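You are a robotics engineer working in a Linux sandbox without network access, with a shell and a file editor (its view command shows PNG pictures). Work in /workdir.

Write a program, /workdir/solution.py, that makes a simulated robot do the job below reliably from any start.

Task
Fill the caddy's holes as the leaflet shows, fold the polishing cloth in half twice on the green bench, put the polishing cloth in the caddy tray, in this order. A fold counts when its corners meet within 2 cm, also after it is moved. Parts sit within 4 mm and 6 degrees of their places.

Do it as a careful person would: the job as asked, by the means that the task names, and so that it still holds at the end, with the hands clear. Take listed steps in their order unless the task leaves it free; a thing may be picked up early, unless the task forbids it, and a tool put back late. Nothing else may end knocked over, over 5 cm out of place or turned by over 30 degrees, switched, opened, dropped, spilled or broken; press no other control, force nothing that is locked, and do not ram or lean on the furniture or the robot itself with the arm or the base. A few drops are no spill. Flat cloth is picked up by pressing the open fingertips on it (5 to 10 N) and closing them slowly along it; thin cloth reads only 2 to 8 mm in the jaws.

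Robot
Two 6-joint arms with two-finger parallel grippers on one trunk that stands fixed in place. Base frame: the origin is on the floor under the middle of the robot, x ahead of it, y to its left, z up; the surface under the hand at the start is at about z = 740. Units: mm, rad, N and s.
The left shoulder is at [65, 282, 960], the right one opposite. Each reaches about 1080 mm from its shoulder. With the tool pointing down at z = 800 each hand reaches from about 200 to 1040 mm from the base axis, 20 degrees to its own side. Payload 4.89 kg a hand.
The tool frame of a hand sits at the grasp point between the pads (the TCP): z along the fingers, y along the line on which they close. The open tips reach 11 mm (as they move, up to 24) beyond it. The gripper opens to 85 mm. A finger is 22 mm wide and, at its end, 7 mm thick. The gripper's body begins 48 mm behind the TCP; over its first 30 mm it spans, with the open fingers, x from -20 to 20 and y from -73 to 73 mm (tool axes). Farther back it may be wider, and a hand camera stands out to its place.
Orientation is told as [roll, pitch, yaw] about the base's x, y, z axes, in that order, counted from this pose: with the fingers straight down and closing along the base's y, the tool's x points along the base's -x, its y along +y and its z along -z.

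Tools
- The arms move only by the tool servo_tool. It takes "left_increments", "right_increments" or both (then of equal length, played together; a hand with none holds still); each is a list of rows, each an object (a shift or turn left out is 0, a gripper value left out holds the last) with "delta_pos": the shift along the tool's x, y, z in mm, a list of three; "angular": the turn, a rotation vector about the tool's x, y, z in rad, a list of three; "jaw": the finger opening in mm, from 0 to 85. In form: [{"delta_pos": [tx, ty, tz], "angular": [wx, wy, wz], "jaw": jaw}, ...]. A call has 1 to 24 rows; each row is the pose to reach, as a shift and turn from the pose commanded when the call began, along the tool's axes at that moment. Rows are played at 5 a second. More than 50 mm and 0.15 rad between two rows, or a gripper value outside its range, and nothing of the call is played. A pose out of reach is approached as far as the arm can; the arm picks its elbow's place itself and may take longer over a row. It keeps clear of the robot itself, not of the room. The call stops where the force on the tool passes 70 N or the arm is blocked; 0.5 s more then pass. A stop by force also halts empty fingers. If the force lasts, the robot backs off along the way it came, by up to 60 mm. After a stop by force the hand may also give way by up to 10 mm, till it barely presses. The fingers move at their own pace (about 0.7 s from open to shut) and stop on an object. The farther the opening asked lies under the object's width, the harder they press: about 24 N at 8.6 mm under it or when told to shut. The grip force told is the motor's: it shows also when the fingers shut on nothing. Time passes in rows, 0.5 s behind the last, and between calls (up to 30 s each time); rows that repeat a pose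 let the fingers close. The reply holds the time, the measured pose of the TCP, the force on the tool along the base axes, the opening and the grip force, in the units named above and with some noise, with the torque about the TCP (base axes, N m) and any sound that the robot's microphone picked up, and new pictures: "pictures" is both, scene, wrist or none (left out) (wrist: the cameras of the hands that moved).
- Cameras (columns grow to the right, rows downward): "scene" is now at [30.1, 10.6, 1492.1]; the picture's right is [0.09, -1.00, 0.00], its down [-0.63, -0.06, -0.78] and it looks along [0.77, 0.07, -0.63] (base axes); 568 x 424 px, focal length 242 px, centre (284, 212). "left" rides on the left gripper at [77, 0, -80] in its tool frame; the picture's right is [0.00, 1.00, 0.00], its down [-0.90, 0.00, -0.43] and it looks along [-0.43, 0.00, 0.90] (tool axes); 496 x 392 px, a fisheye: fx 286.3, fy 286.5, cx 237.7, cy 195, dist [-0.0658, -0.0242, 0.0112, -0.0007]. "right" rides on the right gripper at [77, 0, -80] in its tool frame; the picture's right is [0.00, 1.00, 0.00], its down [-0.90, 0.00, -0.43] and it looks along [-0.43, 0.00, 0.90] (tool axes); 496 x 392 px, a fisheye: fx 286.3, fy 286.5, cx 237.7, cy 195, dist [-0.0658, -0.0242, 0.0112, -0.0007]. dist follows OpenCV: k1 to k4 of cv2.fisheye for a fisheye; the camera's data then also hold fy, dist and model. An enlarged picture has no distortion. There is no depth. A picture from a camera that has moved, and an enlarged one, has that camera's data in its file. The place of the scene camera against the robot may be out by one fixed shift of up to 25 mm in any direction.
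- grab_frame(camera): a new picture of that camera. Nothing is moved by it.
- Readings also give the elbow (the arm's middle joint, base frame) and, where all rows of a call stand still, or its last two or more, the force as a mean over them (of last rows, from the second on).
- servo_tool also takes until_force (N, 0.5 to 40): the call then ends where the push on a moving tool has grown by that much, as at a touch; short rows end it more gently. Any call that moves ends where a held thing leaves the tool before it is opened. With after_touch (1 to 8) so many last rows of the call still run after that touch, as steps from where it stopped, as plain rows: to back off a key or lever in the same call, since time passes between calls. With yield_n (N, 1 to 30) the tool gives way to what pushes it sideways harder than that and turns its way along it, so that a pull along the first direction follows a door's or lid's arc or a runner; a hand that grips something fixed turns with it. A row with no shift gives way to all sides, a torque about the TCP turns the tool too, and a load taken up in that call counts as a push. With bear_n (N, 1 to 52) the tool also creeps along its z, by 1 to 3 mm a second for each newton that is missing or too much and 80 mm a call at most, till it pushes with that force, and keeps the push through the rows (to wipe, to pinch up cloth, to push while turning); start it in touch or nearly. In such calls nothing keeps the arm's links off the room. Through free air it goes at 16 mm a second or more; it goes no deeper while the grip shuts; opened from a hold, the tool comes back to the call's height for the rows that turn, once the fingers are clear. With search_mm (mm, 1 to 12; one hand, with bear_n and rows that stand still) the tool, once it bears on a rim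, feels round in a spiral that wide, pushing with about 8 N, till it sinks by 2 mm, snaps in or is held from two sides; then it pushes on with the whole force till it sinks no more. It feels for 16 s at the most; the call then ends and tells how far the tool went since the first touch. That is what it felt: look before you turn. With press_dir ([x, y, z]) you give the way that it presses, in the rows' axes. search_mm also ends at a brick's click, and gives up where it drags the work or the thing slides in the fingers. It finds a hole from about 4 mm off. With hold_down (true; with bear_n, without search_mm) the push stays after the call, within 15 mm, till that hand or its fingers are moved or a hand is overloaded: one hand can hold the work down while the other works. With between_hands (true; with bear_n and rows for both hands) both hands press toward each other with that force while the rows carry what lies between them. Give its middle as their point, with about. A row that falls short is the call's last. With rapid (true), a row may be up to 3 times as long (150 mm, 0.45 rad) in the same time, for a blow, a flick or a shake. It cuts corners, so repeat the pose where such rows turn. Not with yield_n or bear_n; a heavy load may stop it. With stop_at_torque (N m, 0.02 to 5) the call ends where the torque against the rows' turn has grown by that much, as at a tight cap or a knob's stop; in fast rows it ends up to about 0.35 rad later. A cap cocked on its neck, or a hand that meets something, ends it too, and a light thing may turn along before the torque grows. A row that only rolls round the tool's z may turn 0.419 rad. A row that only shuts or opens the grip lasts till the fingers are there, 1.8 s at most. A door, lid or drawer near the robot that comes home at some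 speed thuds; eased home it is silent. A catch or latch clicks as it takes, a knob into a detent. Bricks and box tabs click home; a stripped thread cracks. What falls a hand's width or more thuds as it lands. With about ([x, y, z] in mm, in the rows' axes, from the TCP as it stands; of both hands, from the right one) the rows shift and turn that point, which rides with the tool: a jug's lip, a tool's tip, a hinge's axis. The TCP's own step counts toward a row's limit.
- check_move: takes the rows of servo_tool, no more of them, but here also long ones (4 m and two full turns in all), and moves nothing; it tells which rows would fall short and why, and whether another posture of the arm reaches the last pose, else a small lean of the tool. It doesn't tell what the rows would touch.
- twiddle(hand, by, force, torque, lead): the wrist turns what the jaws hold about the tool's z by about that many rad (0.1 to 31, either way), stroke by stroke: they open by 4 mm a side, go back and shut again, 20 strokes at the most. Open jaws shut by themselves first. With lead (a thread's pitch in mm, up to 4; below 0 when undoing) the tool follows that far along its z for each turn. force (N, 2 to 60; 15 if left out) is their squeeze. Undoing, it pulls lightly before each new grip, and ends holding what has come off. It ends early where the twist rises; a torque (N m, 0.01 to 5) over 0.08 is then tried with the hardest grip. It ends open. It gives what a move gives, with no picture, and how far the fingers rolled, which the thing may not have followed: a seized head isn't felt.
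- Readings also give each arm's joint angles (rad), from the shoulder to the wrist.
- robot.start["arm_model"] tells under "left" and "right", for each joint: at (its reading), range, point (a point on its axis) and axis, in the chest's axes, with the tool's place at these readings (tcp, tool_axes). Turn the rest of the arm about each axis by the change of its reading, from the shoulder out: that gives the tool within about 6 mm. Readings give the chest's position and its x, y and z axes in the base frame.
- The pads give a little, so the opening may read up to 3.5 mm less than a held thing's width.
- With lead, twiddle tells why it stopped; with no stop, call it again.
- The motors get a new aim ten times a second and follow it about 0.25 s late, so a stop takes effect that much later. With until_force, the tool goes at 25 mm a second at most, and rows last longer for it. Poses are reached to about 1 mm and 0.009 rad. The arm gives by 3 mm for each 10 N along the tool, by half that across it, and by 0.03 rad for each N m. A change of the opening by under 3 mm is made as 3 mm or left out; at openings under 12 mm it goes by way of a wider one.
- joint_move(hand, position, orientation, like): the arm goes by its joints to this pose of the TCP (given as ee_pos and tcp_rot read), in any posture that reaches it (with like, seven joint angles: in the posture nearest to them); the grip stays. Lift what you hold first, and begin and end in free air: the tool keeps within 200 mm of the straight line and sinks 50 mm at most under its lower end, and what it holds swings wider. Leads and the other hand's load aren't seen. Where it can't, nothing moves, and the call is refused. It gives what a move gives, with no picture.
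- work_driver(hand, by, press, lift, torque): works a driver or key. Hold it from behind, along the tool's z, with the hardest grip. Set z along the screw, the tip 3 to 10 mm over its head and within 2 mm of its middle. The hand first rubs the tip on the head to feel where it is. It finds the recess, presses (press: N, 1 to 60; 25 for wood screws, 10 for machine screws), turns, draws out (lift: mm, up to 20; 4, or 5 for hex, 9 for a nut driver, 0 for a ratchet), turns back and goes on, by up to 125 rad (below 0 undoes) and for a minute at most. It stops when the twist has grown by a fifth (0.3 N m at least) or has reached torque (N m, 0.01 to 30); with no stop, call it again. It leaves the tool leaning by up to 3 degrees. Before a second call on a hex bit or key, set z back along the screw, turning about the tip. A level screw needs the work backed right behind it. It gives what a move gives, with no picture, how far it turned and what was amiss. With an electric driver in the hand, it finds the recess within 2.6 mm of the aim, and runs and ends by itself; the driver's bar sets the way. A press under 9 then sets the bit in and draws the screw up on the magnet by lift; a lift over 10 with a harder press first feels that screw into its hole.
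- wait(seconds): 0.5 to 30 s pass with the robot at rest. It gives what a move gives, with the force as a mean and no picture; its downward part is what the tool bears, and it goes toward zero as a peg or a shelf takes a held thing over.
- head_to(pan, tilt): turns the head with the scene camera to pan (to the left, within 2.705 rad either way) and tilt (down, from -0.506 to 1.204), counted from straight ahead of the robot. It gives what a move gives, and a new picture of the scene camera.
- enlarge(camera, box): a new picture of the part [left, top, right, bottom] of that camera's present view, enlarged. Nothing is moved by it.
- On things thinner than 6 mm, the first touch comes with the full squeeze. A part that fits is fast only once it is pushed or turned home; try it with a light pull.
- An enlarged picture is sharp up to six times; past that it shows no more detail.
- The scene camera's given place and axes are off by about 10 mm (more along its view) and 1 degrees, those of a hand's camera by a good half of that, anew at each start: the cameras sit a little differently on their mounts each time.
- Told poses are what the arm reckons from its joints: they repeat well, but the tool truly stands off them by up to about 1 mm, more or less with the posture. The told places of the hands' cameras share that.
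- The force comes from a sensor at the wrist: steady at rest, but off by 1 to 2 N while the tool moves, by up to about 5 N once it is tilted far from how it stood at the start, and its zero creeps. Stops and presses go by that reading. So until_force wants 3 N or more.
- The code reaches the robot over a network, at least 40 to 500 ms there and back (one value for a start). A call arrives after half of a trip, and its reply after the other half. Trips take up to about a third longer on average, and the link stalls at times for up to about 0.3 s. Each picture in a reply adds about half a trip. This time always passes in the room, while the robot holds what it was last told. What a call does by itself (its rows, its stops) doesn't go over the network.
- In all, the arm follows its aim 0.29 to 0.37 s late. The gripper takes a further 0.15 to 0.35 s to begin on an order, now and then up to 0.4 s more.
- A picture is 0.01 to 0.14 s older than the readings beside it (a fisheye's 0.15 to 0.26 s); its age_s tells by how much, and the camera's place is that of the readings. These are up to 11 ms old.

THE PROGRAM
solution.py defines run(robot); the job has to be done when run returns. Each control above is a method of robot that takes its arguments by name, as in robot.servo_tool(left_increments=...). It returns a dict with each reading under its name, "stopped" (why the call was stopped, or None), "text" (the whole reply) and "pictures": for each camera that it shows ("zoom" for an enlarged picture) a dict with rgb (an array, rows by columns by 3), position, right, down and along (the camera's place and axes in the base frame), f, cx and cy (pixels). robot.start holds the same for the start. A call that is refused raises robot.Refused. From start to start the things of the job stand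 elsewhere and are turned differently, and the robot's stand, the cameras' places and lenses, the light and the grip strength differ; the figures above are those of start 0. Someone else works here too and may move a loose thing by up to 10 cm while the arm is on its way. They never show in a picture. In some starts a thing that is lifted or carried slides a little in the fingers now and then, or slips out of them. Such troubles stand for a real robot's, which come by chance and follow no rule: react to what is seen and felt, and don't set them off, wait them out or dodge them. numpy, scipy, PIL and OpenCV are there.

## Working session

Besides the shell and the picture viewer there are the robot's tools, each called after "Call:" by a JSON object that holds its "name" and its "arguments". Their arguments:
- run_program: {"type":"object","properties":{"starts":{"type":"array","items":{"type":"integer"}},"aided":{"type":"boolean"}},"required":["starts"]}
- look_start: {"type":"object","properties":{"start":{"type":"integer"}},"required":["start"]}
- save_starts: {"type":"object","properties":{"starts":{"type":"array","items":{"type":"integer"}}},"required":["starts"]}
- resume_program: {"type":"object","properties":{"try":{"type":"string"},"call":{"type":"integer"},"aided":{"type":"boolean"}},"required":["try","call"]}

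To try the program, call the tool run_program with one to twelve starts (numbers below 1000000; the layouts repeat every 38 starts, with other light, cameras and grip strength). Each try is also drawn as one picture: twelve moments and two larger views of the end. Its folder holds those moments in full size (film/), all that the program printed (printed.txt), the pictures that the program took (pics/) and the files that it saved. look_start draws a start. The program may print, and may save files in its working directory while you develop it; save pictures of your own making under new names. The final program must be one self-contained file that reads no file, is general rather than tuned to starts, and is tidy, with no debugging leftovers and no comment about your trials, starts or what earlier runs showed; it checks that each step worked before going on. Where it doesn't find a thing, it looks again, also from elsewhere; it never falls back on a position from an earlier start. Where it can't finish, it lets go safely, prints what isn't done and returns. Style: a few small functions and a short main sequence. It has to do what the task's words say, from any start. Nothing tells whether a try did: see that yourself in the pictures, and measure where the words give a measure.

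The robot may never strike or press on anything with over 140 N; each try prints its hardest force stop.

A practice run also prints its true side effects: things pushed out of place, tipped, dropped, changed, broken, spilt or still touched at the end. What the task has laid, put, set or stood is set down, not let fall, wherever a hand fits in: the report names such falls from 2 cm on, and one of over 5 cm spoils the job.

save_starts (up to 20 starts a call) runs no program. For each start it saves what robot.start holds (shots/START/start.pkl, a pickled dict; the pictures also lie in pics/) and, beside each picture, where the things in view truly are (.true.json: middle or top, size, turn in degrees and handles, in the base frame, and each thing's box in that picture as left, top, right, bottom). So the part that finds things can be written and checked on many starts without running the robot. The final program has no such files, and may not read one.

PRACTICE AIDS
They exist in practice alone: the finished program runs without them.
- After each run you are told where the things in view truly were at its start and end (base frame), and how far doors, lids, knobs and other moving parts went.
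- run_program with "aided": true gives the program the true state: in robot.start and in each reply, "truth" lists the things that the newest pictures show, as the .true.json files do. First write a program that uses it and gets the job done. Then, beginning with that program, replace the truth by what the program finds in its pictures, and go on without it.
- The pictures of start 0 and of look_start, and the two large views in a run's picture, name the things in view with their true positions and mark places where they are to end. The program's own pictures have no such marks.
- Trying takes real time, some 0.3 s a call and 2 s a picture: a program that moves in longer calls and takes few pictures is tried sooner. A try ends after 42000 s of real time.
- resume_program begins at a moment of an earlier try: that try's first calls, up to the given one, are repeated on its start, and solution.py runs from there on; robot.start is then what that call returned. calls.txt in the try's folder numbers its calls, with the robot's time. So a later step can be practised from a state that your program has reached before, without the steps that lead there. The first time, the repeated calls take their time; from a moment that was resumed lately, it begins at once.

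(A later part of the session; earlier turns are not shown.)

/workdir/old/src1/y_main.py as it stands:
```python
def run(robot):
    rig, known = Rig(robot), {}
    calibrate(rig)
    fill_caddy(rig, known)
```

```bash
cd /workdir && cat src/f_parts.py src/y_main.py src/z_dev.py
```

```text
# ---------------------------------------------------------------- surveying the bench

MAP, MAP_CELLS, MAP_CELL = np.array([800.0, 0.0, BENCH]), 140, 5.0
MAP_POINTS = MAP + np.dstack([*np.mgrid[-MAP_CELLS:MAP_CELLS + 1, -MAP_CELLS:MAP_CELLS + 1],
                              np.zeros((2 * MAP_CELLS + 1,) * 2)]) * MAP_CELL
LOOKOUTS = ((720, 220, 1200), (800, 150, 1060), (760, 430, 1100), (600, 160, 1080))
FOUND = 0.62  # the least fit of a thing that is really there

Scene = namedtuple("Scene", "places bare cloth")


def colours(plan, least=0.32):
    """Masks of the bare bench and of yellow. The bench's own colour is the reference for both."""
    red, green, blue = np.moveaxis(np.log(cv2.GaussianBlur(plan, None, 0.7) + np.float32(8)), 2, 0)
    lit = plan.max(2) > 45
    greenness, yellowness = green - red, green - blue
    bench = lit & (greenness > np.percentile(greenness[lit], 92) - 0.12)
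    greenness, yellowness = (c - np.median(c[bench]) for c in (greenness, yellowness))
    return lit & (greenness > -0.17) & (np.abs(yellowness) < 0.2), lit & (yellowness > least) & (greenness < -0.2)


def tidy(mask, size):
    """The mask without gaps and specks under this size."""
    kernel = np.ones((size, size), np.uint8)
    closed = cv2.morphologyEx(mask.astype(np.uint8), cv2.MORPH_CLOSE, kernel)
    return cv2.morphologyEx(closed, cv2.MORPH_OPEN, kernel)


def hole(part, caddy):
    return Pose(caddy.at((part.hole, RACK, FLOOR)), caddy.R)


def fallen_stances(part):
    """The ways in which a part may lie on its side, with its middle over the origin."""
    size = np.vstack([points for points, _ in part.shape]).max(0)
    stances = [Pose(np.array([-size[2] / 2, 0, size[0]]), turn(np.pi / 2, (0, 1, 0))),
               Pose(np.array([0, size[2] / 2, size[1]]), turn(np.pi / 2, (1, 0, 0)))]
    return stances if part.period else stances[:1]


def find(views, thing, last):
    """A thing's pose on the bench, or None. It is first sought where it was last seen."""
    def attempts():
        if last is not None:
            yield best_fit(refine(view, thing, last, (3, 1.5)) for view in views)
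        yield best_fit(search(view, thing, view.eye + (150, 0, 0), 260) for view in views)
        if thing is not CADDY:
            yield best_fit(search(view, thing, view.eye + (150, 0, 0), 260, fallen_stances(thing))
                           for view in views)

    fit, pose = next((attempt for attempt in attempts() if attempt[0] > FOUND), (0, None))
    if pose and fit < 0.92 and thing.period == np.pi:  # a block looks much alike on each of its faces
        middle = pose.at(thing.shape[0][0].mean(0))
        pose = best_fit(search(view, thing, middle, 0, [STANDING, *fallen_stances(thing)]) for view in views)[1]
    return pose


def locate(views, part, caddy, last):
    """A part's pose in its hole or on the bench, or None. If it was felt to go in, a poorer sight will do."""
    place = hole(part, caddy)
    showing = [(np.maximum(points, (-np.inf, -np.inf, RIM - FLOOR)), colour) for points, colour in part.shape]
    fit, pose = best_fit(match(view, showing, place, 12, 1.5, ground) for view in views for ground in (WOOD, GREEN))
    fit *= norm(pose.p - place.p) < 7
    if fit > 0.45 and last is not None and norm(last.p - place.p) < 15:
        return place
    pose = find(views, part, last)
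    return place if fit > 0.58 and (pose is None or norm(pose.p - place.p) < 15) else pose


def survey(rig, known, wanted):
    """Looks over the bench, from further places if need be, till the caddy and the wanted parts are found."""
    places, masks = {}, []
    for x, y, z in LOOKOUTS:
        rig.move({hand: [tool((x, side * y, z))] for hand, side in SIDE.items()}, jaw=85)
        views = rig.views(HANDS)
        masks += [colours(view.plan(MAP, MAP_CELLS, MAP_CELL)) for view in views]
        if not (caddy := places.get(CADDY.name) or find(views, CADDY, known.get(CADDY.name))):
            continue
        places[CADDY.name] = caddy
        for part in PARTS:
            if pose := places.get(part.name) or locate(views, part, caddy, known.get(part.name)):
                places[part.name] = pose
        if all(part.name in places for part in wanted):
            known.update(places)
            bare, yellow = np.any(masks, 0)
            return Scene(places, tidy(bare, 3), tidy(yellow & ~bare, 3))
    raise Trouble("not found: " + ", ".join(t.name for t in (CADDY, *wanted) if t.name not in places))


def is_seated(scene, part):
    return norm(scene.places[part.name].p - hole(part, scene.places[CADDY.name]).p) < 1


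# ---------------------------------------------------------------- planning a part's move

Grasp = namedtuple("Grasp", "pose width cost")  # the pose is the hand's, in the part's frame
Plan = namedtuple("Plan", "cost hand grasp source target")


def skin(thing):
    """Points all over a thing."""
    if thing is CADDY:
        return np.array([(x, y, RIM) for x in range(-110, 111, 10) for y in range(-150, 151, 10)
                         if abs(x) > 100 or not -145 < y < 65])
    rims = [np.split(points, 2) if np.ptp(points[:, 2]) else (points, np.roll(points, 1, 0))
            for points, _ in thing.shape]
    return np.vstack([np.linspace(a, b, 4)[:, ::len(a) // 12 or 1].reshape(-1, 3) for a, b in rims])


def obstacles(scene, but=None):
    """Points on the cloth, the caddy and the parts."""
    heap = MAP_POINTS[::3, ::3][scene.cloth[::3, ::3] > 0] + 30 * UP
    if but is not None:
        heap = heap[norm(heap - scene.places[but.name].p, axis=1) > 60]
    return np.vstack([heap] + [scene.places[thing.name].at(skin(thing)) for thing in (CADDY, *PARTS)
                               if thing is not but and thing.name in scene.places])


def grasps(part, pose):
    """Ways to hold a part: leaning helps the reach, and lets a fallen part be stood up."""
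    sides = [(0, part.width)] + ([(np.pi / 2, 36)] if part.period else [])
    leans = (0, -4, 4, -10, 10, -20, 20, -30, 30, -40, 40) if upright(pose) else (-45, 45, -60, 60, -35, 35)
    for (yaw, width), lean in itertools.product(sides, leans):
        for back in (0,) if upright(pose) else (0, 8, 17):
            hand = tool((0, 0, part.grip * (1 if upright(pose) else 0.75)), yaw, np.radians(lean))
            yield Grasp(Pose(hand.at((0, 0, -back)), hand.R), width, abs(lean) / 4 + back / 2)


def best_stance(hand, part, pose, grasp, jaw, points):
    """Of a part's like-looking poses, the one at which this grasp suits the arm best: (cost, pose)."""
    options = [(np.inf, pose)]
    for angle in np.arange(0, 2 * np.pi, part.period or (np.pi / 12 if upright(pose) else np.pi)):
        stance = Pose(pose.p, pose.R @ turn(angle))
        held = joined(stance, grasp.pose)
        if held.R[2, 2] < -0.45 and abs(held.R[2, 1]) < 0.1 and reaches(hand, held.shifted(70 * UP)):
            centres, radii = body(hand, held, jaw)
            gap = min(clearance(hand, held, jaw, points), 4 * (centres[:, 2] - radii - BENCH).min())
            options.append((2 * twist(hand, held) ** 2 + max(14 - gap, 0) + 20 * max(1 - gap, 0), stance))
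    return min(options, key=lambda option: option[0])


def relay_spot(scene, part):
    """A bare place that both hands reach, where a part can be stood and taken up afresh."""
    own = norm(MAP_POINTS - scene.places[part.name].p, axis=2) < 45
    room = cv2.distanceTransform(scene.bare | own, cv2.DIST_L2, 5) * MAP_CELL
    far = np.hypot(MAP_POINTS[..., 0] - 60, np.abs(MAP_POINTS[..., 1]) + 420)
    merit = np.minimum(room, 85) - 0.5 * np.maximum(far - 870, 0) - 0.02 * np.abs(far - 800)
    return MAP_POINTS[np.unravel_index(merit.argmax(), merit.shape)]


def plan_move(scene, part, target, into_hole):
    """The cheapest way for either hand to take the part to the target."""
    points, source, plans = obstacles(scene, part), scene.places[part.name], []
    for hand, grasp in itertools.product(HANDS, grasps(part, source)):
        if into_hole and (grasp.width != part.width or grasp.cost > 5):
            continue
        take, start = best_stance(hand, part, source, grasp, min(grasp.width + 24, 85), points)
        put, end = best_stance(hand, part, target, grasp, grasp.width + 10, points) if take < np.inf else (0, None)
        plans.append(Plan(take + put + grasp.cost, hand, grasp, start, end))
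    return min(plans, key=lambda plan: plan.cost, default=Plan(np.inf, *[None] * 4))


# ---------------------------------------------------------------- moving a part

def highest(hand, pose, z):
    """The pose raised towards z, as far as the arm reaches."""
    while pose.p[2] < z and reaches(hand, pose.shifted(5 * UP)):
        pose = pose.shifted(5 * UP)
    return pose


def sight(rig, hand, part, pose):
    """The part's pose from close by."""
    fit, pose = refine(rig.view(hand), part, pose, (3, 1))
    if fit < 0.45:
        raise Trouble(f"the {part.name} is not where it was")
    return pose


def pick(rig, part, plan):
    """Closes the hand on the part and gives the part's pose in the hand's frame."""
    hand, grasp = plan.hand, plan.grasp
    approach(rig, {hand: highest(hand, joined(plan.source, grasp.pose), BENCH + 155)})
    pose = sight(rig, hand, part, plan.source)
    rig.move({hand: [joined(pose, grasp.pose).shifted(65 * UP)]}, jaw=min(grasp.width + 24, 85))
    pose = sight(rig, hand, part, pose)
    held = joined(pose, grasp.pose)
    if rig.move({hand: [held.shifted(60 * UP), held]}, 10, until_force=6):
        raise Trouble(f"the hand met something on its way down to the {part.name}")
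    view = rig.view(hand)
    if view.eye[2] > pose.at(skin(part))[:, 2].max() + 25:
        fit, closer = refine(view, part, pose, (1.5, 0.6))
        LOG('closer',fit,closer.p-pose.p)
        pose = closer if fit > 0.45 else pose
        rig.move({hand: [joined(pose, grasp.pose)]})
    rig.jaws([hand], [grasp.width + 8, grasp.width + 3, grasp.width - 2, grasp.width - 12])
    if abs(rig.width(hand) + 1 - grasp.width) > 4:
        raise Trouble(f"the {part.name} is not in the jaws")
    inside = relative(rig.pose(hand), pose)
    squared = turn(-heading((inside.R @ grasp.pose.R)[:, 0])) if part.period else np.eye(3)
    return Pose(inside.p * (1, 0, 1), squared @ inside.R)  # the jaws centre it and square it up


def holding(target, inside):
    """The hand's pose that puts a held part at the target."""
    R = target.R @ inside.R.T
    return Pose(target.p - R @ inside.p, R)


def carry(rig, scene, part, plan, inside, goal):
    """Takes the held part over to the goal, no higher than what is in the way requires."""
    hand, points = plan.hand, obstacles(scene, part)
    start, end = rig.pose(hand), holding(goal, inside)
    way = np.linspace(start.p, end.p, 30)
    near = norm(points[:, None, :2] - way[:, :2], axis=2).min(1)
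    top = max(points[near < 60, 2].max(initial=BENCH), points[near < 115, 2].max(initial=BENCH) - 60)
    z = max(top + part.grip + 16, end.p[2])
    over = [highest(hand, pose, z) for pose in (start, end)]
    rig.move({hand: [over[0]]}, 20)
    rig.move({hand: [over[1], end]}, 35)
    if abs(rig.width(hand) + 1 - plan.grasp.width) > 4:
        raise Trouble(f"the {part.name} has slipped from the jaws")


def let_go(rig, hand, width):
    rig.jaws([hand], [width + 3, min(width + 12, 85)])
    rig.move({hand: [highest(hand, rig.pose(hand), BENCH + 165)]}, 25)


def lower(rig, hand, seat):
    """Lowers the held part gently towards its seat. Gives how far short of that it comes to rest."""
    rig.move({hand: [seat.shifted(z * UP) for z in (31, 30)]}, 10)
    rig.move({hand: [seat.shifted(29 * UP)]})
    rig.move({hand: [seat.shifted(-4 * UP)]}, 2, until_force=4)
    LOG('depth',rig.pose(hand).p-seat.p)
    return rig.pose(hand).p[2] - seat.p[2]


def insert(rig, scene, plan, inside):
    """Lines the held part up with its hole and feels it in. Tells whether it stands on the hole's floor."""
    hand, caddy = plan.hand, scene.places[CADDY.name]
    fit, closer = refine(rig.view(hand), CADDY, caddy, (1.2, 0.7))
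    LOG('caddy fit',fit,closer.p,np.degrees(heading(closer.R[:,0])))
    if fit < 0.2:
        return False
    for place in (closer, caddy, closer) if fit > 0.45 else (caddy, closer, caddy):
        seat = holding(joined(place, relative(caddy, plan.target)), inside)
        short = lower(rig, hand, seat)
        if short > 2:
            feeling = {"search_mm": 4} if short > 19 else {}
            rig.rows({hand: [{}] * 8}, bear_n=8, press_dir=(-UP @ seat.R).tolist(), **feeling)
            LOG('searched',rig.pose(hand).p-seat.p)
        if rig.pose(hand).p[2] < seat.p[2] + 8:  # it may have slid in the jaws
            return True
        rig.rise([hand], seat.p[2] + 36 - rig.pose(hand).p[2], 10)
    return False


def move_part(rig, scene, part):
    """Puts the part in its hole or, if no hand can do that in one go, on a place in between.
    Gives its new pose."""
    plan = plan_move(scene, part, hole(part, scene.places[CADDY.name]), True)
    direct = plan.cost < 60
    if not direct:
        spot = relay_spot(scene, part)
        plan = min((plan_move(scene, part, Pose(spot, turn(yaw)), False)
                    for yaw in np.arange(0, part.period + 1e-6, np.pi / 4)), key=lambda plan: plan.cost)
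    LOG('plan',part.name,direct,plan.cost,plan.hand,plan.grasp.cost,plan.source.p,plan.target and plan.target.p)
    if plan.cost == np.inf:
        raise Trouble(f"the {part.name} is out of reach")
    inside = pick(rig, part, plan)
    carry(rig, scene, part, plan, inside, plan.target.shifted((36 if direct else 14) * UP))
    if direct and not insert(rig, scene, plan, inside):
        direct, plan = False, plan._replace(target=plan.source)
        carry(rig, scene, part, plan, inside, plan.target.shifted(14 * UP))
    if not direct:
        rig.move({plan.hand: [holding(plan.target.shifted(-10 * UP), inside)]}, 2, until_force=4)
    let_go(rig, plan.hand, plan.grasp.width)
    return plan.target


def withdraw(rig):
    """Sets down whatever the hands hold and lifts them clear."""
    for hand in HANDS:
        if rig.holds(hand):
            here = rig.pose(hand)
            rig.move({hand: [Pose(xyz(here.p, BENCH + 20), here.R)]}, 4, until_force=4)
        let_go(rig, hand, min(rig.width(hand) + 3, 82))


def fill_caddy(rig, known):
    for _ in range(6 * len(PARTS)):
        scene = survey(rig, known, PARTS)
        left = [part for part in PARTS if not is_seated(scene, part)]
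        if not left:
            return scene
        try:
            known[left[0].name] = move_part(rig, scene, left[0])
        except Trouble as trouble:
            print(f"Trying again: {trouble}")
            withdraw(rig)
    raise Trouble(f"the {left[0].name} is not in its hole")


def run(robot):
    rig, known = Rig(robot), {}
    try:
        calibrate(rig)
        fill_caddy(rig, known)
        pack_cloth(rig, known)
    except Trouble as trouble:
        print(f"Not done: {trouble}")
    rig.move(aside(rig))
import time as _time, pickle as _pickle, builtins as _b, traceback as _tb
np.set_printoptions(precision=1,suppress=True,linewidth=200)
_log=open('log.txt','w')
def LOG(*a):
    _b.print(*[round(float(x),2) if isinstance(x,(float,np.floating)) else x for x in a],file=_log,flush=True)
def print(*a):
    LOG('PRINT',*a)
TRUTH={}
class _Spy:
    def __init__(s,robot):
        s._r=robot;s.start=robot.start;s.Refused=robot.Refused;s.n=0;s.t0=_time.time();s.last={}
        s.see(robot.start)
    def see(s,r):
        for t in r.get('truth') or []:
            TRUTH[t['name']]=t
            if 'centre' not in t: continue
            if 'own_corners' in t:
                d=(np.array(t['own_corners']).astype(int).tolist(),t['lies_open'],t['top_z'])
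            else: d=(t['centre'],t.get('yaw'),t.get('tilt'))
            if s.last.get(t['name'])!=d: LOG('      TRUE',t['name'],*d)
            s.last[t['name']]=d
    def __getattr__(s,name):
        def f(**k):
            try: r=getattr(s._r,name)(**k)
            except s.Refused as e:
                LOG('REFUSED',name,e);raise
            s.n+=1
            hs=[h for h in HANDS if h+'_increments' in k and name!='check_move']
            o={a:b for a,b in k.items() if 'increments' not in a and a!='press_dir'}
            extra=[l for l in r['text'].split('\n') if not l.startswith(('left_','right_','chest','head','time_s','left joints','right joints','truth')) and 'has an f' not in l]
            LOG(f"  #{s.n} {name[:5]} t={r.get('time_s')}/{_time.time()-s.t0:.0f}",*[f"{h[0].upper()}{len(k[h+'_increments'])} {r[h+'_ee_pos']} {np.degrees(r[h+'_tcp_rot']).round().astype(int)} F{r[h+'_wrist_force']} w{r[h+'_grip_width']} g{r[h+'_gripper_force']:.0f}".replace(', ',' ') for h in hs],o or '',*[e.replace('the force on the tool changed by as much as was asked','touch').replace("; the commanded pose now lies on the row's line, as far along as the tool got",'')[:230] for e in extra])
            s.see(r)
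            return r
        return f
_run=run
def run(robot):
    spy=_SC['spy']=_Spy(robot)
    try: _run(spy)
    except Exception: LOG('CRASH',_tb.format_exc());_b.print('CRASH',_tb.format_exc()[-70:])
    _b.print('real',round(_time.time()-spy.t0))
_fit_mounts=fit_mounts
def fit_mounts(shots):
    r=_fit_mounts(shots);LOG('mounts',r);_pickle.dump(r[0],open('mounts.pkl','wb'));return r
_SC={}
def ZOOM(rig,P,half=250):
    if 'c' not in _SC: _SC['c']=View(rig.call('grab_frame',camera='scene')['pictures']['scene'])
    c=_SC['c'];P=np.array(P,float);u,v=c.pixels(P);r=half*c.picture['f']/((P-c.eye)@c.axes[2])
    im=rig.call('enlarge',camera='scene',box=[int(max(0,u-r*1.33)),int(max(0,v-r)),int(min(568,u+r*1.33)),int(min(424,v+r))])['pictures']['zoom']['rgb']
    cv2.imwrite(f'my_{rig.robot.n:04d}z.jpg',im[...,::-1])
_sheet_in=sheet_in
def sheet_in(view,centre,*a):
    _SC['v']=view,centre;return _sheet_in(view,centre,*a)
def _mark(view,c,N,cell,corners):
    im=view.plan(c,N,cell)[::-1,::-1,::-1].copy()
    px=lambda p:(int(N-(p[1]-c[1])/cell),int(N-(p[0]-c[0])/cell))
    for k in corners:
        cv2.line(im,px(k.p),px(k.p-20*cell*k.inward),(255,255,255),2);cv2.putText(im,f'{k.doubt:.0f}',px(k.p+cell*(-24*k.inward+(-6,10,0))),0,0.7,(255,255,255),2)
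    t=TRUTH.get('polishing cloth')
    if t:
        for i,p in enumerate(t['own_corners']): cv2.circle(im,px(p),3,(0,0,255),-1);cv2.putText(im,str(i),px(np.array(p)+0.15*(c-p)),0,0.7,(0,0,200),2)
    return im
def SHEET(rig,sheet):
    view,centre=_SC['v'];c=xyz((sheet.outline.min(0)+sheet.outline.max(0))/2,centre[2]);N=260
    im=_mark(view,c,N,1.0,[k for k in sheet.corners if k.doubt<95])
    cv2.putText(im,f'{sheet.cover:.2f}',(5,N*2-72),0,0.8,(255,255,255),2)
    cv2.imwrite(f'my_{rig.robot.n:04d}s.jpg',im[65:-65])
    LOG('SHEET',sheet.cover,*[f'({k.p[0]:.0f},{k.p[1]:.0f}) d{k.doubt:.0f}' for k in sheet.corners if k.doubt<95])
def CLOSE(point,near):
    view=_SC['v'][0]
    _SC['k']=_SC.get('k',0)+1
    cv2.imwrite(f'my_{_SC["spy"].n:04d}_{_SC["k"]:02d}c.jpg',_mark(view,xyz(point,742),160,0.4,near)[40:-40])
    t=TRUTH.get('polishing cloth')
    LOG('CLOSE',point[:2],*[f'({k.p[0]:.0f},{k.p[1]:.0f}) d{k.doubt:.0f} off{np.sort(norm((np.array(t["own_corners"])-k.p)[:,:2],axis=1))[:2].round() if t else 0}' for k in near])
def TIPS(rig,h):
    im=rig.call('enlarge',camera=h,box=[128,150,348,315])['pictures']['zoom']['rgb']
    cv2.imwrite(f'my_{rig.robot.n:04d}t.jpg',im[...,::-1])
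def PEER(rig,site,frame,length):
    sheet,frame=see_folded(rig,site,'left',frame,length)
    cs={'left':frame} if length<1 else {'right':frame,'left':Pose(frame.at((0,frame.local(sheet.outline)[:,1].max(),0)),frame.R@turn(-np.pi/2))}
    hover(rig,{h:[leaned(h,behind(corner_of(c),-55,z)) for z in (120,35)] for h,c in cs.items()},jaw=85)
    for (h,c),v in zip(cs.items(),rig.views(list(cs))):
        u,w=v.pixels(c.at((20,20,0)))
        pic=rig.call('enlarge',camera=h,box=[int(max(0,u-100)),int(max(0,w-75)),int(min(496,u+100)),int(min(392,w+75))])['pictures']['zoom']
        cv2.imwrite(f'my_{rig.robot.n:04d}p.jpg',pic['rgb'][...,::-1])
        _pickle.dump((pic,v.picture,rig.mounts[h],tuple(c),length,h,TRUTH.get('polishing cloth')),open(f'peer_{rig.robot.n:04d}.pkl','wb'))
def _traced(name):
    f=globals()[name]
    def g(*a,**k):
        LOG('ENTER',name,*[getattr(x,'__name__',x) for x in a if isinstance(x,str) or callable(x)])
        r=f(*a,**k);LOG('EXIT',name);return r
    globals()[name]=g
for _n in 'pinch_up lay_by_two lay_by_one fold stow slide_out clamp smooth slide_edge_out'.split(): _traced(_n)

_fold=fold
def fold(rig,site,frame,width,*a):
    fr=_fold(rig,site,frame,width,*a);t=TRUTH.get('polishing cloth')
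    if t: LOG('FOLDED',width,fr.local(np.array(t['own_corners'],float)).round().astype(int).tolist())
    return fr
```

```bash
cd /workdir && sed -n 1,330p src/g_cloth.py
```

```text
# ---------------------------------------------------------------- seeing the cloth

CLOTH = 297.0  # its side
HEM = 20  # an edge is held this far from its corner
SPLAY = 0.12  # of two hands side by side, to keep their wrists apart

# hems: where the left hand and the right would hold the corner's edges, with x into the cloth;
# flat: if the corner is dog-eared, the corner as it would lie without that
Corner = namedtuple("Corner", "p inward doubt hems flat", defaults=(0, None, None))
Sheet = namedtuple("Sheet", "outline corners cover")  # cover: the share of the whole cloth's area
Site = namedtuple("Site", "front right points")  # the free part of the bench, and the caddy


def largest(mask):
    """The largest connected part of a mask."""
    count, labels, stats, _ = cv2.connectedComponentsWithStats(mask)
    if count < 2:
        raise Trouble("there is nothing to be seen")
    return labels == 1 + stats[1:, cv2.CC_STAT_AREA].argmax()


def margins(points):
    """How far work on the cloth keeps from these points of the caddy and its parts."""
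    return np.where(points[:, 2] > BENCH + 70, 110, 50)


def find_site(scene):
    """The bench's front edge, and how near to the caddy a hand may work."""
    top = largest(tidy(scene.bare | scene.cloth, 7))
    front = np.median([MAP_POINTS[column.argmax(), 0, 0] for column in top.T if column.sum() > 60])
    points = obstacles(scene._replace(cloth=0 * scene.cloth))
    return Site(front - 4, max((points[:, 1] + margins(points)).max(), -90), points)


def corner_at(outline, i, doubt):
    def around(*steps):
        return outline.take(np.add(i, steps), 0, mode="wrap")

    hems = {}
    for hand, side in SIDE.items():
        before, spot, after = around(side * HEM - 16, side * HEM, side * HEM + 16)
        hems[hand] = Pose(spot, turn(heading(after - before) + np.pi / 2))
    a, b, c, d = around(-80, -35, 35, 80)
    u, v, flat = unit(b - a), unit(c - d), None
    if doubt >= 40 and np.cross(u, v)[2] < -0.93:
        meeting = b + u * np.cross(c - b, v)[2] / np.cross(u, v)[2] - 2 * (u + v)
        flat = Corner(meeting, -unit(u + v)) if norm(meeting - outline[i]) < 24 else None
    return Corner(outline[i], unit(np.cross(UP, (around(20, 35) - around(-20, -35)).sum(0))), doubt, hems, flat)


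def corners_of(outline):
    """The pointed places of an outline. The less one is like a flat corner of the cloth, the more doubt."""
    def angle(span):
        a, b = (np.roll(outline, k, 0) - outline for k in (span, -span))
        return np.degrees(np.arctan2(np.cross(b, a)[:, 2], (a * b).sum(1))) % 360

    near, middle, far = angle(10), angle(25), angle(45)
    corners = []
    for i in np.argsort(near + middle):
        if middle[i] < 145 and all(norm(outline[i] - other.p) > 30 for other in corners):
            doubt = (max(near[i] - 104, 0) + max(middle[i] - 98, 0) + 0.5 * max(far[i] - 96, 0)
                     + 0.3 * max(85 - middle[i], 0))
            corners.append(corner_at(outline, i, doubt))
    return corners


def sheet_in(view, centre, site):
    """The cloth as this picture shows it over the bench around centre."""
    cells = 330
    on_green = (centre[0] + np.arange(-cells, cells + 1)[:, None] > site.front + 5) & (centre[2] < BENCH + FLOOR)
    yellow = colours(view.plan(centre, cells, 1.0), np.where(on_green, 0.2, 0.4))[1]
    contours = cv2.findContours(tidy(yellow, 3), cv2.RETR_EXTERNAL, cv2.CHAIN_APPROX_NONE)[0]
    contour = max(contours, key=cv2.contourArea, default=None)
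    if contour is None or cv2.contourArea(contour) < 2000:
        raise Trouble("the cloth is not to be seen")
    points = gaussian_filter1d(contour[:, 0, ::-1] - float(cells), 1.5, axis=0, mode="wrap")
    arc = np.r_[0, np.cumsum(norm(np.diff(points, axis=0), axis=1))]
    outline = centre + np.stack([np.interp(np.arange(arc[-1]), arc, c) for c in (*points.T, 0 * arc)], 1)
    return Sheet(outline, corners_of(outline), cv2.contourArea(contour) / CLOTH ** 2)


def lookout(hand, target):
    """A pose from which the hand's camera sees all round the target, as squarely as the arm allows."""
    yaw = arm_plane(hand, tool(target))[0]
    for tilt in np.arange(0, 0.9, 0.05):
        pose = tool(target, yaw, 0.2 - tilt)
        pose = Pose(pose.at((26, 0, -430)), pose.R)
        if reaches(hand, pose):
            break
    return pose


def see_cloth(rig, site, hand, centre, ground=BENCH):
    """Looks down on the cloth, and again from elsewhere unless it lies around centre."""
    for _ in range(3):
        centre = xyz(centre, ground + 2)
        rig.move({**aside(rig), hand: [lookout(hand, centre)]})
        sheet = sheet_in(rig.view(hand), centre, site)
        SHEET(rig, sheet)
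        before, centre = centre, (sheet.outline.min(0) + sheet.outline.max(0)) / 2
        if norm(centre - before) < 100:
            break
    return sheet


def corner_near(sheet, point, within):
    near = [corner for corner in sheet.corners if norm((corner.p - point)[:2]) < within]
    CLOSE(point, near)
    if not near:
        raise Trouble("a corner of the cloth is not where it should be")
    return min(near, key=lambda corner: corner.doubt + norm(corner.p - point))


def corner_in(view, site, point, within):
    return corner_near(sheet_in(view, xyz(point, BENCH + 2), site), point, within)


def see_folded(rig, site, hand, frame, length):
    """Checks that the cloth lies as a neat oblong, half of its side along the frame's x and this share of it
    along y. Gives the sheet, and the frame at the oblong's corner."""
    sheet = see_cloth(rig, site, hand, frame.at((CLOTH / 4, length * CLOTH / 2, 0)), frame.p[2])
    angle = np.radians(cv2.minAreaRect(sheet.outline[:, :2].astype(np.float32))[2])
    R = frame.R @ turn(wrap(4 * (angle - heading(frame.R[:, 0]))) / 4)
    sides = np.ptp(sheet.outline @ R, axis=0)[:2] / CLOTH
    LOG('OBLONG',*sides,sheet.cover,sheet.cover/sides.prod(),*(sides*CLOTH))
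    if np.abs(sides - (0.5, length) - 0.012).max() > 0.028 or sheet.cover < 0.92 * sides.prod():
        raise Trouble("the cloth does not lie neatly folded")
    return sheet, Pose(xyz(R @ (sheet.outline @ R).min(0), frame.p[2]), R)


def flattened(edge):
    return {hand: corner.flat or corner for hand, corner in edge.items()}


def chord(edge):
    return norm(edge["left"].p - edge["right"].p)


def is_neat(edge, width, within, doubt):
    """Whether an edge lies at its full width, between two flat corners."""
    LOG('NEAT',chord(edge),*[c.doubt for c in edge.values()])
    return abs(chord(edge) - width) < within and max(corner.doubt for corner in edge.values()) < doubt


def edge_in(views, site, frame, width, within):
    """The two corners, by hand, of the flat edge that lies along the frame's y."""
    edge = flattened({hand: corner_in(view, site, frame.at((0, SIDE[hand] * width / 2, 0)), within)
                      for hand, view in zip(HANDS, views)})
    LOG('FREE',*[frame.local(c.p) for c in edge.values()])
    if not is_neat(edge, width, 22, 60):
        raise Trouble("the cloth's edge does not lie flat")
    return edge


def frame_of(edge):
    left, right = edge["left"].p, edge["right"].p
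    return Pose(xyz((left + right) / 2, BENCH), turn(heading(left - right) - np.pi / 2))


def corner_of(frame):
    return Corner(frame.p, unit(frame.R @ (1, 1, 0)))


# ---------------------------------------------------------------- taking hold of the cloth

# drift: how far the hand moves along its y for each mm by which the jaws close
Pinch = namedtuple("Pinch", "pose opening drift")
TIP = np.array([0, 0, tips(0)])


def holders(rig):
    return [hand for hand in HANDS if rig.holds(hand)]


def aside(rig):
    """Routes that take the empty hands out of the way."""
    return {hand: [parked(hand)] for hand in HANDS if hand not in holders(rig)}


def behind(corner, inset, height=3):
    """The pose of a hand over a corner's bisector, closing across it."""
    return tool(xyz(corner.p + inset * corner.inward, BENCH + height) + TIP, heading(corner.inward))


def tip_pinch(hand, corner, deeper=0):
    """Takes just the tip, and so a single corner even from a heap."""
    return Pinch(behind(corner, 4 + deeper), 44, 0)


def hem_pinch(hand, corner, deeper=0):
    """Rucks up the edge beside a corner against the inner finger, which stands still.
    Held so, the cloth hangs flat and can be turned over."""
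    hem = corner.hems[hand]
    yaw = heading(hem.R[:, 0]) - SIDE[hand] * np.pi / 2
    return Pinch(tool(hem.at((21 + deeper, 0, 1)) + TIP, yaw), 30, SIDE[hand] / 2)


def can_pinch(site, hand, pinch):
    return (reaches(hand, pinch.pose.shifted(20 * UP)) and pinch.pose.p[0] > site.front + 24
            and clearance(hand, pinch.pose, pinch.opening, site.points) > 4)


def hover(rig, routes, step=45, jaw=None):
    """Takes hands through two poses each, while any other empty hand gets out of the way."""
    rig.move({**{hand: route * 2 for hand, route in aside(rig).items()}, **routes}, step, jaw)


def close_look(rig, hand, corner):
    """A picture from right over a corner."""
    hover(rig, {hand: [leaned(hand, behind(corner, 45, height)) for height in (170, 85)]})
    return rig.view(hand)


def pinched(rig, hand, pinch):
    """Presses the open fingertips on the cloth and closes them slowly. Tells whether they hold it."""
    pose, opening, drift = pinch
    rig.move({hand: [leaned(hand, pose.shifted(30 * UP))]}, 20, jaw=opening)
    rig.move({hand: [pose]}, 5, until_force=6)
    for _ in range(5):
        width = rig.width(hand)
        closing = [{"jaw": float(jaw), "delta_pos": [0, drift * (width - jaw), 0]}
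                   for jaw in [*np.arange(width - 4, 2, -4), 0, 0, 0, 0]]
        if not rig.rows({hand: [{}] * 4 + closing}, bear_n=7)["stopped"]:
            break
    rig.rows({hand: [{"delta_pos": [0, 0, -5]}] * 2})
    if not rig.holds(hand):
        rig.jaws([hand], [30, 30])
    return rig.holds(hand)


def pinch_up(rig, site, hand, corner, style):
    """Pinches a corner; deeper, if that misses. Gives the corner as it showed from close by."""
    for deeper in (0, 6, 12):
        with contextlib.suppress(Trouble):  # a corner that stands up may not show as one from here
            corner = corner_in(close_look(rig, hand, corner), site, corner.p, 30)
        if pinched(rig, hand, style(hand, corner, deeper)):
            return corner
    raise Trouble("the fingers have missed the cloth")


def slide(rig, frame, goal, spots):
    """Presses open fingertips on these spots of the cloth's frame, and turns and slides the frame to the goal."""
    yaw = -heading(goal.R[:, 0] @ frame.R) / 2

    def over(*heights):
        return {hand: [leaned(hand, tool(xyz(frame.at(spot), BENCH + z + tips(60)), yaw)) for z in heights]
                for hand, spot in spots.items()}

    hover(rig, over(130, 25), 35, 60)
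    rig.move(over(0), 3, until_force=4)
    rig.rows({hand: [{}] * 8 for hand in spots}, bear_n=5)
    goal = Pose(xyz(goal.p, frame.p[2]), goal.R)
    rig.move({hand: [joined(goal, relative(frame, rig.pose(hand)))] for hand in spots}, 7, bear_n=5)
    rig.rise(spots, 110)


def slide_edge_out(rig, site, frame, width, overhang):
    """Slides the cloth till the edge along the frame's y juts out over the bench's front.
    Gives that edge, as if it did not droop, and the front."""
    aparts = {hand: side * (width / 2 - 55) for hand, side in SIDE.items()} if width == CLOTH else {"left": 0}
    hover(rig, {hand: [tool(frame.at((55, y, z)) + TIP) for z in (170, 110)] for hand, y in aparts.items()}, jaw=60)
    edge = edge_in(rig.views(aparts) * 2, site, frame, width, 30)
    goal = Pose(np.array([site.front - overhang, site.right + 185, BENCH]), np.eye(3))
    slide(rig, frame_of(edge), goal, {hand: (55, y, 0) for hand, y in aparts.items()})
    edge = {hand: Pose(goal.at((0, side * chord(edge) / 2, 2)), goal.R) for hand, side in SIDE.items()}
    fronts = []
    for corner, view in zip(edge.values(), rig.views(aparts) * 2):
        corner_in(view, site, corner.at((6, 0, 0)), 22)
        fronts.append(front_in(view, site, corner.p[1]))
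    LOG('JUT',site.front,*fronts)
    return edge, np.mean(fronts)


def slide_out(rig, site, frame, length, goal, within):
    """Turns and slides the folded cloth till its frame is at the goal. Gives that frame."""
    for _ in range(4):
        sheet, frame = see_folded(rig, site, "left", frame, length)
        if (np.abs([*(goal.p - frame.p)[:2], heading(goal.R[:, 0] @ frame.R)]) < (within, 20, 0.15)).all():
            return frame
        slide(rig, frame, goal, {"left": frame.local(sheet.outline.mean(0))})
        frame = goal
    raise Trouble("the cloth does not slide to the bench's edge")


def front_in(view, site, y):
    """The bench's front edge as a picture from close by shows it."""
    bare = tidy(colours(view.plan(np.array([site.front, y, BENCH]), 120, 1.0))[0], 5)[108:132]
    return site.front - 12 + np.median([column.argmax() for column in bare.T if column[-1]] or [12])


def slanted(hand, tip, angle, tilt):
    """A hand's pose with the fingers closing along the heading angle, and tilted to point that way."""
    R = turn(angle) @ turn(-tilt, (0, 1, 0)) @ tool(UP, -SIDE[hand] * np.pi / 2, -SPLAY).R
    return Pose(tip - R @ TIP, R)


def scooping(hand, tip, tilt, jaw=70):
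    """The pose of a hand that points at the bench, with the tip of its lower finger here."""
    R = slanted(hand, tip, 0, tilt).R
    return Pose(tip + R @ (0, SIDE[hand] * jaw / 2, -tips(jaw)), R)


def scoop(hand, brink, jut, run, tilt):
    """The way on which the lower finger gets under the jutting edge, lifts it and runs along it to the corner.
    Met from below, a curled corner would be doubled under."""
    way = [(-jut - 9, run, 130), (-jut - 9, run, -28), (-3.5, run, -28), (-4, run, -16), (-6, run, -10),
           (-7, run, -3), (-5, run, 3), (-5, 0, 3)]
    return [scooping(hand, brink + (x, -SIDE[hand] * y, z), tilt) for x, y, z in way]


def clamp(rig, corners, brinks, runs):
    """Takes corners, or stacks of them, by their faces at these points of the bench's edge."""
    for tilt in np.arange(0.9, 0.45, -0.05):
        routes = {hand: scoop(hand, brink, brink[0] - corners[hand].p[0], run, tilt)
                  for (hand, brink), run in zip(brinks.items(), runs)}
        if rig.can_move(routes):
            break
    LOG('TILT',tilt)
    rig.move({hand: route[:2] for hand, route in routes.items()}, 35, jaw=70)
    [TIPS(rig, hand) for hand in corners]
    rig.move({hand: route[2:] for hand, route in routes.items()}, 4, jaw=70)
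    rig.rows({hand: [row(rig.pose(hand), scooping(hand, brink + (-5, 0, 3), tilt, jaw), max(jaw - 3.5, 0))
                     for jaw in np.linspace(70, 0, 21)] for hand, brink in brinks.items()})
    rig.jaws(corners, [0] * 3)
    [TIPS(rig, hand) for hand in corners]
    for hand, corner in corners.items():
        if not rig.holds(hand):
            raise Trouble("the fingers have missed the cloth")
        rig.grips[hand] = relative(rig.pose(hand), corner)
```

```bash
cd /workdir && sed -n 330,620p src/g_cloth.py
```

```text
def release(rig, hands, way=(0, 0, -50)):
    """Opens the jaws while a lower finger stays where it is, and draws them off this way of their own, then up."""
    if hands:
        rig.jaws(hands, [12] * 2)
        rig.rows({hand: [{"jaw": 12 + by, "delta_pos": [0, 0.6 * by * rig.pose(hand).R[2, 1], 0]}
                         for by in (6, 12, 18, 18)] for hand in hands})
        rig.move({hand: [leaned(hand, Pose(rig.pose(hand).at(way) + z * UP, rig.pose(hand).R))
                         for z in (0, 100)] for hand in hands}, 20)


# ---------------------------------------------------------------- spreading the cloth

def span_of(poses):
    return norm(poses["left"].at(TIP) - poses["right"].at(TIP))


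def abreast(centre, span, angle, yaws=None, tilt=0):
    """Both hands' poses, with the fingertips span apart on a line square to the heading angle."""
    across = turn(angle)[:, 1] * span / 2
    headings = [angle] * 2 if yaws is None else yaws + np.radians([90, -90])
    return {hand: leaned(hand, slanted(hand, centre + side * across, own, tilt))
            for (hand, side), own in zip(SIDE.items(), headings)}


def together(stops):
    return {hand: [stop[hand] for stop in stops] for hand in stops[0]}


def hoist_route(site, poses, span):
    """The way up to where the cloth hangs free, on which the hands keep their distance."""
    left, right = (poses[hand].at(TIP) for hand in HANDS)
    start = np.r_[(left + right) / 2 + 110 * UP, wrap(heading(left - right) - np.pi / 2),
                  [angles(hand, poses[hand])[2] for hand in HANDS]]
    end = np.r_[site.front + 25, site.right + 160, BENCH + CLOTH + 30, np.radians([0, -90, 90])]
    return [abreast(q[:3], span, q[3], q[4:]) for q in np.linspace(start, end, 5)]


def walk(rig, frame, span, way, step=30, tilt=0, **options):
    """Takes the fingertips abreast through the (x, z) of a frame."""
    stops = [abreast(frame.at((x, 0, z)), span, heading(frame.R[:, 0]), tilt=tilt) for x, z in way]
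    return rig.move(together(stops), step, **options)


def hang(rig, site, wanted=0):
    """Hangs the cloth from both hands, which part to the wanted span if it allows. Gives the span."""
    span = min(span_of(rig.poses()) - 6, 335)
    rig.move(together(hoist_route(site, rig.poses(), span)), 35)
    if span < wanted:
        middle = Pose(np.mean([pose.at(TIP) for pose in rig.poses().values()], 0), np.eye(3))
        taut = walk(rig, middle, wanted, [(0, 0)], 2, until_force=3)
        span = span_of(rig.poses()) - 12 * taut
        LOG('SPAN',span,taut)
    ZOOM(rig, (site.front + 20, site.right + 165, BENCH + 170), 190)
    return span


def lay_by_two(rig, site, span):
    """Lowers the cloth before the bench and draws it up over the edge, so that its lowest corners trail."""
    frame = Pose(np.array([site.front, site.right + max(span / 2, 150), BENCH]), np.eye(3))
    end = 325 if span < CLOTH else 265
    walk(rig, frame, span, ((-80, CLOTH + 20), (-80, 150), (end - 140, 150), (end, 10)))


def lay_by_one(rig, site, hand):
    """Hangs the cloth from one hand, so that it falls open, and trails it over the edge and across the bench."""
    middle = np.array([site.front, site.right + 220, BENCH]) + TIP
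    way = [rig.pose(hand).shifted(150 * UP)]
    way += [tool(middle + (x, y * SIDE[hand], z), -SIDE[hand] * np.pi / 2)
            for x, y, z in ((-60, -150, 430), (-60, -150, 320), (150, -130, 310), (270, 150, 50), (290, 180, 10))]
    rig.move(aside(rig))
    rig.move({hand: [leaned(hand, stop) for stop in way]}, 35)


def set_down(rig, site):
    """Lays the cloth on the bench if it is held up, and lifts the hands clear."""
    release(rig, [hand for hand in HANDS if hand not in holders(rig) or rig.pose(hand).p[2] < BENCH + 60])
    if len(holders(rig)) == 2:
        lay_by_two(rig, site, hang(rig, site))
    elif holders(rig):
        lay_by_one(rig, site, *holders(rig))
    release(rig, holders(rig))


def open_edge(sheet, site):
    """The two near corners, by hand, if the cloth lies more or less open."""
    edges = [(np.inf, {})]
    for a, b in itertools.permutations(sheet.corners, 2):
        edge, ahead = {"left": a, "right": b}, unit(np.cross(a.p - b.p, UP))
        short = abs(CLOTH - norm(a.p - b.p))
        if (sheet.cover > 0.62 and short < 70 and ahead[0] > 0.5 and ((sheet.outline - a.p) @ ahead).min() > -35
                and all(can_pinch(site, hand, hem_pinch(hand, edge[hand])) for hand in HANDS)):
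            edges.append((a.doubt + b.doubt + 2 * short, edge))
    return min(edges, key=lambda edge: edge[0])[1]


def smooth(rig, corner):
    """One fingertip holds the cloth down while the other strokes a dog ear out."""
    hand = "left" if corner.inward[1] < 0 else "right"
    pose = min((spun(behind(corner, 35, 0), angle) for angle in (-np.pi / 2, np.pi / 2)), key=lambda pose: twist(hand, pose))
    pose = spun(pose, 0.06, np.cross(UP, corner.inward), TIP)
    LOG('SMOOTH',corner.p,corner.inward*100)
    hover(rig, {hand: [leaned(hand, pose.shifted(z * UP)) for z in (120, 30)]}, jaw=0)
    rig.move({hand: [leaned(hand, pose)]}, 4, until_force=4)
    outward = -corner.inward @ rig.pose(hand).R
    rig.rows({hand: [{}] * 4 + [{"jaw": jaw, "delta_pos": (jaw / 2 * outward).tolist()}
                                for jaw in (*range(12, 37, 4), 36, 36)]}, bear_n=4)
    TIPS(rig, hand)
    rig.rise([hand], 90)


def candidates(rig, sheet):
    """Places for the free hand; first those likeliest to be true corners, the sharp ones that have trailed."""
    corners = sorted(sheet.corners, key=lambda corner: corner.doubt + 0.5 * corner.p[0])
    if not holders(rig):
        return corners + [corner_at(sheet.outline, i, np.inf) for i in range(0, len(sheet.outline), 20)]
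    held = rig.pose(*holders(rig)).p
    if sheet.cover > 0.55:
        corners.sort(key=lambda corner: corner.doubt + 0.2 * corner.p[0] + 0.5 * abs(norm(corner.p - held) - 280))
    if corners and norm(corners[0].p - held) > 380:  # folded right along its diagonal, two corners would lie as one
        tip = norm(sheet.outline - corners[0].p, axis=1).argmin()
        return [corner_at(sheet.outline, (tip + k) % len(sheet.outline), np.inf) for k in (-60, 60)] + corners
    return corners


def next_corner(rig, site, sheet, hand):
    """The best place that the free hand can take without meeting the other one."""
    for corner in candidates(rig, sheet):
        pinch = tip_pinch(hand, corner)
        stops = [{**rig.poses(), hand: pose} for pose in (pinch.pose, behind(corner, 45, 85))]
        stops += hoist_route(site, stops[0], span_of(stops[0]) - 6)
        if can_pinch(site, hand, pinch) and (not holders(rig) or min(apart(stop, pinch.opening) for stop in stops) > 12):
            return corner
    if not holders(rig):
        raise Trouble("the cloth is out of reach")


def hand_over(rig, site, sheet, hand, doubts):
    """The free hand takes the corner that has trailed, the cloth is laid out anew, and the surer corner is kept."""
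    if corner := next_corner(rig, site, sheet, hand):
        doubts[hand] = min(pinch_up(rig, site, hand, corner, tip_pinch).doubt, 200)
    if len(holders(rig)) == 2:
        lay_by_two(rig, site, hang(rig, site, CLOTH - 42))
        keeper, loser = sorted(HANDS, key=doubts.get)
        doubts[keeper] += 60  # a corner that is held for long gets twisted
        release(rig, [loser])
    elif corner or doubts[holders(rig)[0]] < np.inf:
        lay_by_one(rig, site, *holders(rig))
        doubts[holders(rig)[0]] += 0 if corner else np.inf
    else:  # even trailed towards it, the cloth has stayed out of the free hand's reach
        release(rig, holders(rig))


def spread(rig, site, centre):
    """Works hand over hand till the cloth is open, then lays it out by an edge till it lies flat.
    Gives the frame in the middle of its near edge."""
    doubts, lays = {}, 0
    for _ in range(18):
        free = [hand for hand in HANDS if hand not in holders(rig)]
        hand = free[0 if centre[1] > -60 else -1]
        sheet = see_cloth(rig, site, hand, centre)
        if edge := open_edge(sheet, site):
            release(rig, holders(rig))
            if sheet.cover > 0.75 and is_neat(flattened(edge), CLOTH, 14, 40):
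                for ear in filter(None, (corner.flat for corner in sheet.corners)):
                    smooth(rig, ear)
                return frame_of(flattened(edge))
        lays = lays + 1 if edge and lays < 2 else 0  # a tuck that outlasts two of these has to be hung out
        if lays:
            for hand, corner in edge.items():
                pinch_up(rig, site, hand, corner, hem_pinch)
            lay_by_two(rig, site, hang(rig, site))
            release(rig, HANDS)
        else:
            hand_over(rig, site, sheet, hand, doubts)
        centre = (site.front + 180, site.right + 190) if lays or holders(rig) else sheet.outline.mean(0)
    raise Trouble("the cloth does not come to lie flat")


# ---------------------------------------------------------------- folding the cloth

def fold(rig, site, frame, width, overhang):
    """Hangs the cloth by the corners of the edge along the frame's y, draws half of it onto the bench, aslant,
    and lays the held corners on the free ones. Gives the frame between them."""
    edge, front = slide_edge_out(rig, site, frame, width, overhang)
    clamp(rig, edge, {hand: np.array([front, corner.p[1] - 11 * SIDE[hand], BENCH]) for hand, corner in edge.items()},
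          (60, 60) if width == CLOTH else (35, 0))
    span = hang(rig, site) + 3
    frame = Pose(np.array([site.front + 105, site.right + 60 + width / 2, BENCH]), turn(-np.pi / 6))
    walk(rig, frame, span, ((-235, CLOTH + 20), (-235, 215), (105, 215), (170, 165), (120, 155)), 25)
    frame = frame_of(edge_in(rig.views(HANDS), site, frame, width, 60))
    walk(rig, frame, span, [(82, 103), (50, 57)], 15, tilt=0.6)
    free = edge_in(rig.views(HANDS), site, frame, width, 25)
    frame, half = frame_of(free), (chord(edge) + chord(free)) / 4
    rig.move({hand: [leaned(hand, holding(Pose(frame.at((x, side * half, z)), frame.R), rig.grips[hand]))
                     for x, z in ((14, 33), (2, 16))] for hand, side in SIDE.items()}, 10)
    [TIPS(rig, hand) for hand in HANDS]
    release(rig, HANDS, (40, 0, -7))
    return frame


def fold_twice(rig, site, frame):
    """Gives the frame at the stack of all four corners."""
    frame = fold(rig, site, frame, CLOTH, 13)
    end_on = Pose(np.array([site.front + 30, site.right + 185 + CLOTH / 4, BENCH]), turn(-np.pi / 2))
    frame = slide_out(rig, site, Pose(frame.at((0, -CLOTH / 2, 0)), frame.R), 1, end_on, 20)
    frame = fold(rig, site, Pose(frame.at((CLOTH / 4, 0, 0)), frame.R @ turn(np.pi / 2)), CLOTH / 2, 21)
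    return Pose(frame.at((0, CLOTH / 4, 0)), frame.R @ turn(-np.pi / 2))


# ---------------------------------------------------------------- stowing the cloth

def tray_route(site, caddy, grip):
    """The right hand's way of trailing the folded cloth along that diagonal of the tray which suits best."""
    options = []
    for angle, skew, steeper in itertools.product((45, 135, 225, 315), (0, -12, 12), (0, 0.2, 0.4, 0.55)):
        frame = joined(caddy, Pose(np.array(TRAY), turn(np.radians(angle + skew))))
        way = [holding(Pose(frame.at((x, 0, z)), frame.R), grip) for x, z in ((75, 240), (85, 195), (0, 110), (-92, 10))]
        way = [spun(pose, steeper, frame.R[:, 1], (0, 0, tips(0))) for pose in way]
        route = [leaned("right", pose) for pose in way]
        gap = min(clearance("right", pose, 18, site.points) for pose in route)
        options.append((max(12 - gap, 0) + 5 * steeper + abs(skew) / 8 + twist("right", route[-1])
                        + 20 * sum(not reaches("right", pose) for pose in route + way[-1:]), route, angle, skew, steeper, gap))
    LOG('TRAY',*[(round(o[0],1),*o[2:]) for o in sorted(options, key=lambda o: o[0])[:1]])
    return min(options, key=lambda option: option[0])[1]


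def stow(rig, site, caddy, frame):
    """Takes the folded cloth by its four corners and lays it in the tray."""
    goal = Pose(np.array([site.front - 33, site.right + 100, BENCH]), turn(-0.94))
    stack = corner_of(slide_out(rig, site, frame, 0.5, goal, 5))
    front = front_in(close_look(rig, "right", stack), site, stack.p[1])
    clamp(rig, {"right": Pose(stack.p, turn(heading(stack.inward)))},
          {"right": xyz(stack.p + (front - stack.p[0]) / stack.inward[0] * stack.inward, BENCH)}, [0])
    route = tray_route(site, caddy, rig.grips["right"])
    here = rig.pose("right")
    lift = [here.shifted(x * stack.inward + z * UP) for x, z in ((0, 30), (100, 180), (100, 340))]
    rig.move({"right": [leaned("right", pose) for pose in lift + [route[0].shifted(100 * UP)]]}, 35)
    ZOOM(rig, route[0].p, 160)
    rig.move({"right": route}, 20)
    release(rig, ["right"])
    ZOOM(rig, caddy.at(TRAY), 110)


def check_stowed(rig, site, caddy):
    sheet = see_folded(rig, site, "right", Pose(caddy.at(TRAY - xyz((CLOTH, CLOTH)) / 4), caddy.R), 0.5)[0]
    LOG('STOWED',np.abs(caddy.local(sheet.outline) - TRAY)[:, :2].max())
    if np.abs(caddy.local(sheet.outline) - TRAY)[:, :2].max() > 108:
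        raise Trouble("the cloth does not lie within the tray")


def unstow(rig, site, caddy):
    """Takes the cloth from the tray back to the bench."""
    poses = [tool(caddy.at(TRAY) + TIP, yaw) for yaw in np.arange(-1.6, 1.6, 0.2)]
    pose = leaned("right", max(poses, key=lambda pose: clearance("right", pose, 44, site.points)))
    hover(rig, {"right": [leaned("right", pose.shifted(z * UP)) for z in (200, 80)]}, jaw=44)
    if not pinched(rig, "right", Pinch(pose, 44, 0)):
        raise Trouble("the fingers have missed the cloth")
    rig.move({"right": [leaned("right", pose.shifted(400 * UP))]}, 30)
    set_down(rig, site)


def pack_cloth(rig, known):
    for _ in range(4):
        scene = survey(rig, known, ())
        site = find_site(scene)
        site = site._replace(front=front_in(rig.view("left"), site, site.right + 170))
        LOG('SITE',*site[:2]);_pickle.dump((tuple(site),tuple(scene.places[CADDY.name])),open('site.pkl','wb'))
        try:
            centre, caddy = MAP_POINTS[largest(scene.cloth)].mean(0), scene.places[CADDY.name]
            if norm(centre - caddy.at(TRAY)) < 100:
                unstow(rig, site, caddy)
                continue
            frame = fold_twice(rig, site, spread(rig, site, centre))
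            stow(rig, site, survey(rig, known, ()).places[CADDY.name], frame)
            return check_stowed(rig, site, survey(rig, known, ()).places[CADDY.name])
        except Trouble as trouble:
            print(f"Trying again: {trouble}")
            set_down(rig, site)
    raise Trouble("the cloth does not lie folded in the tray")
```

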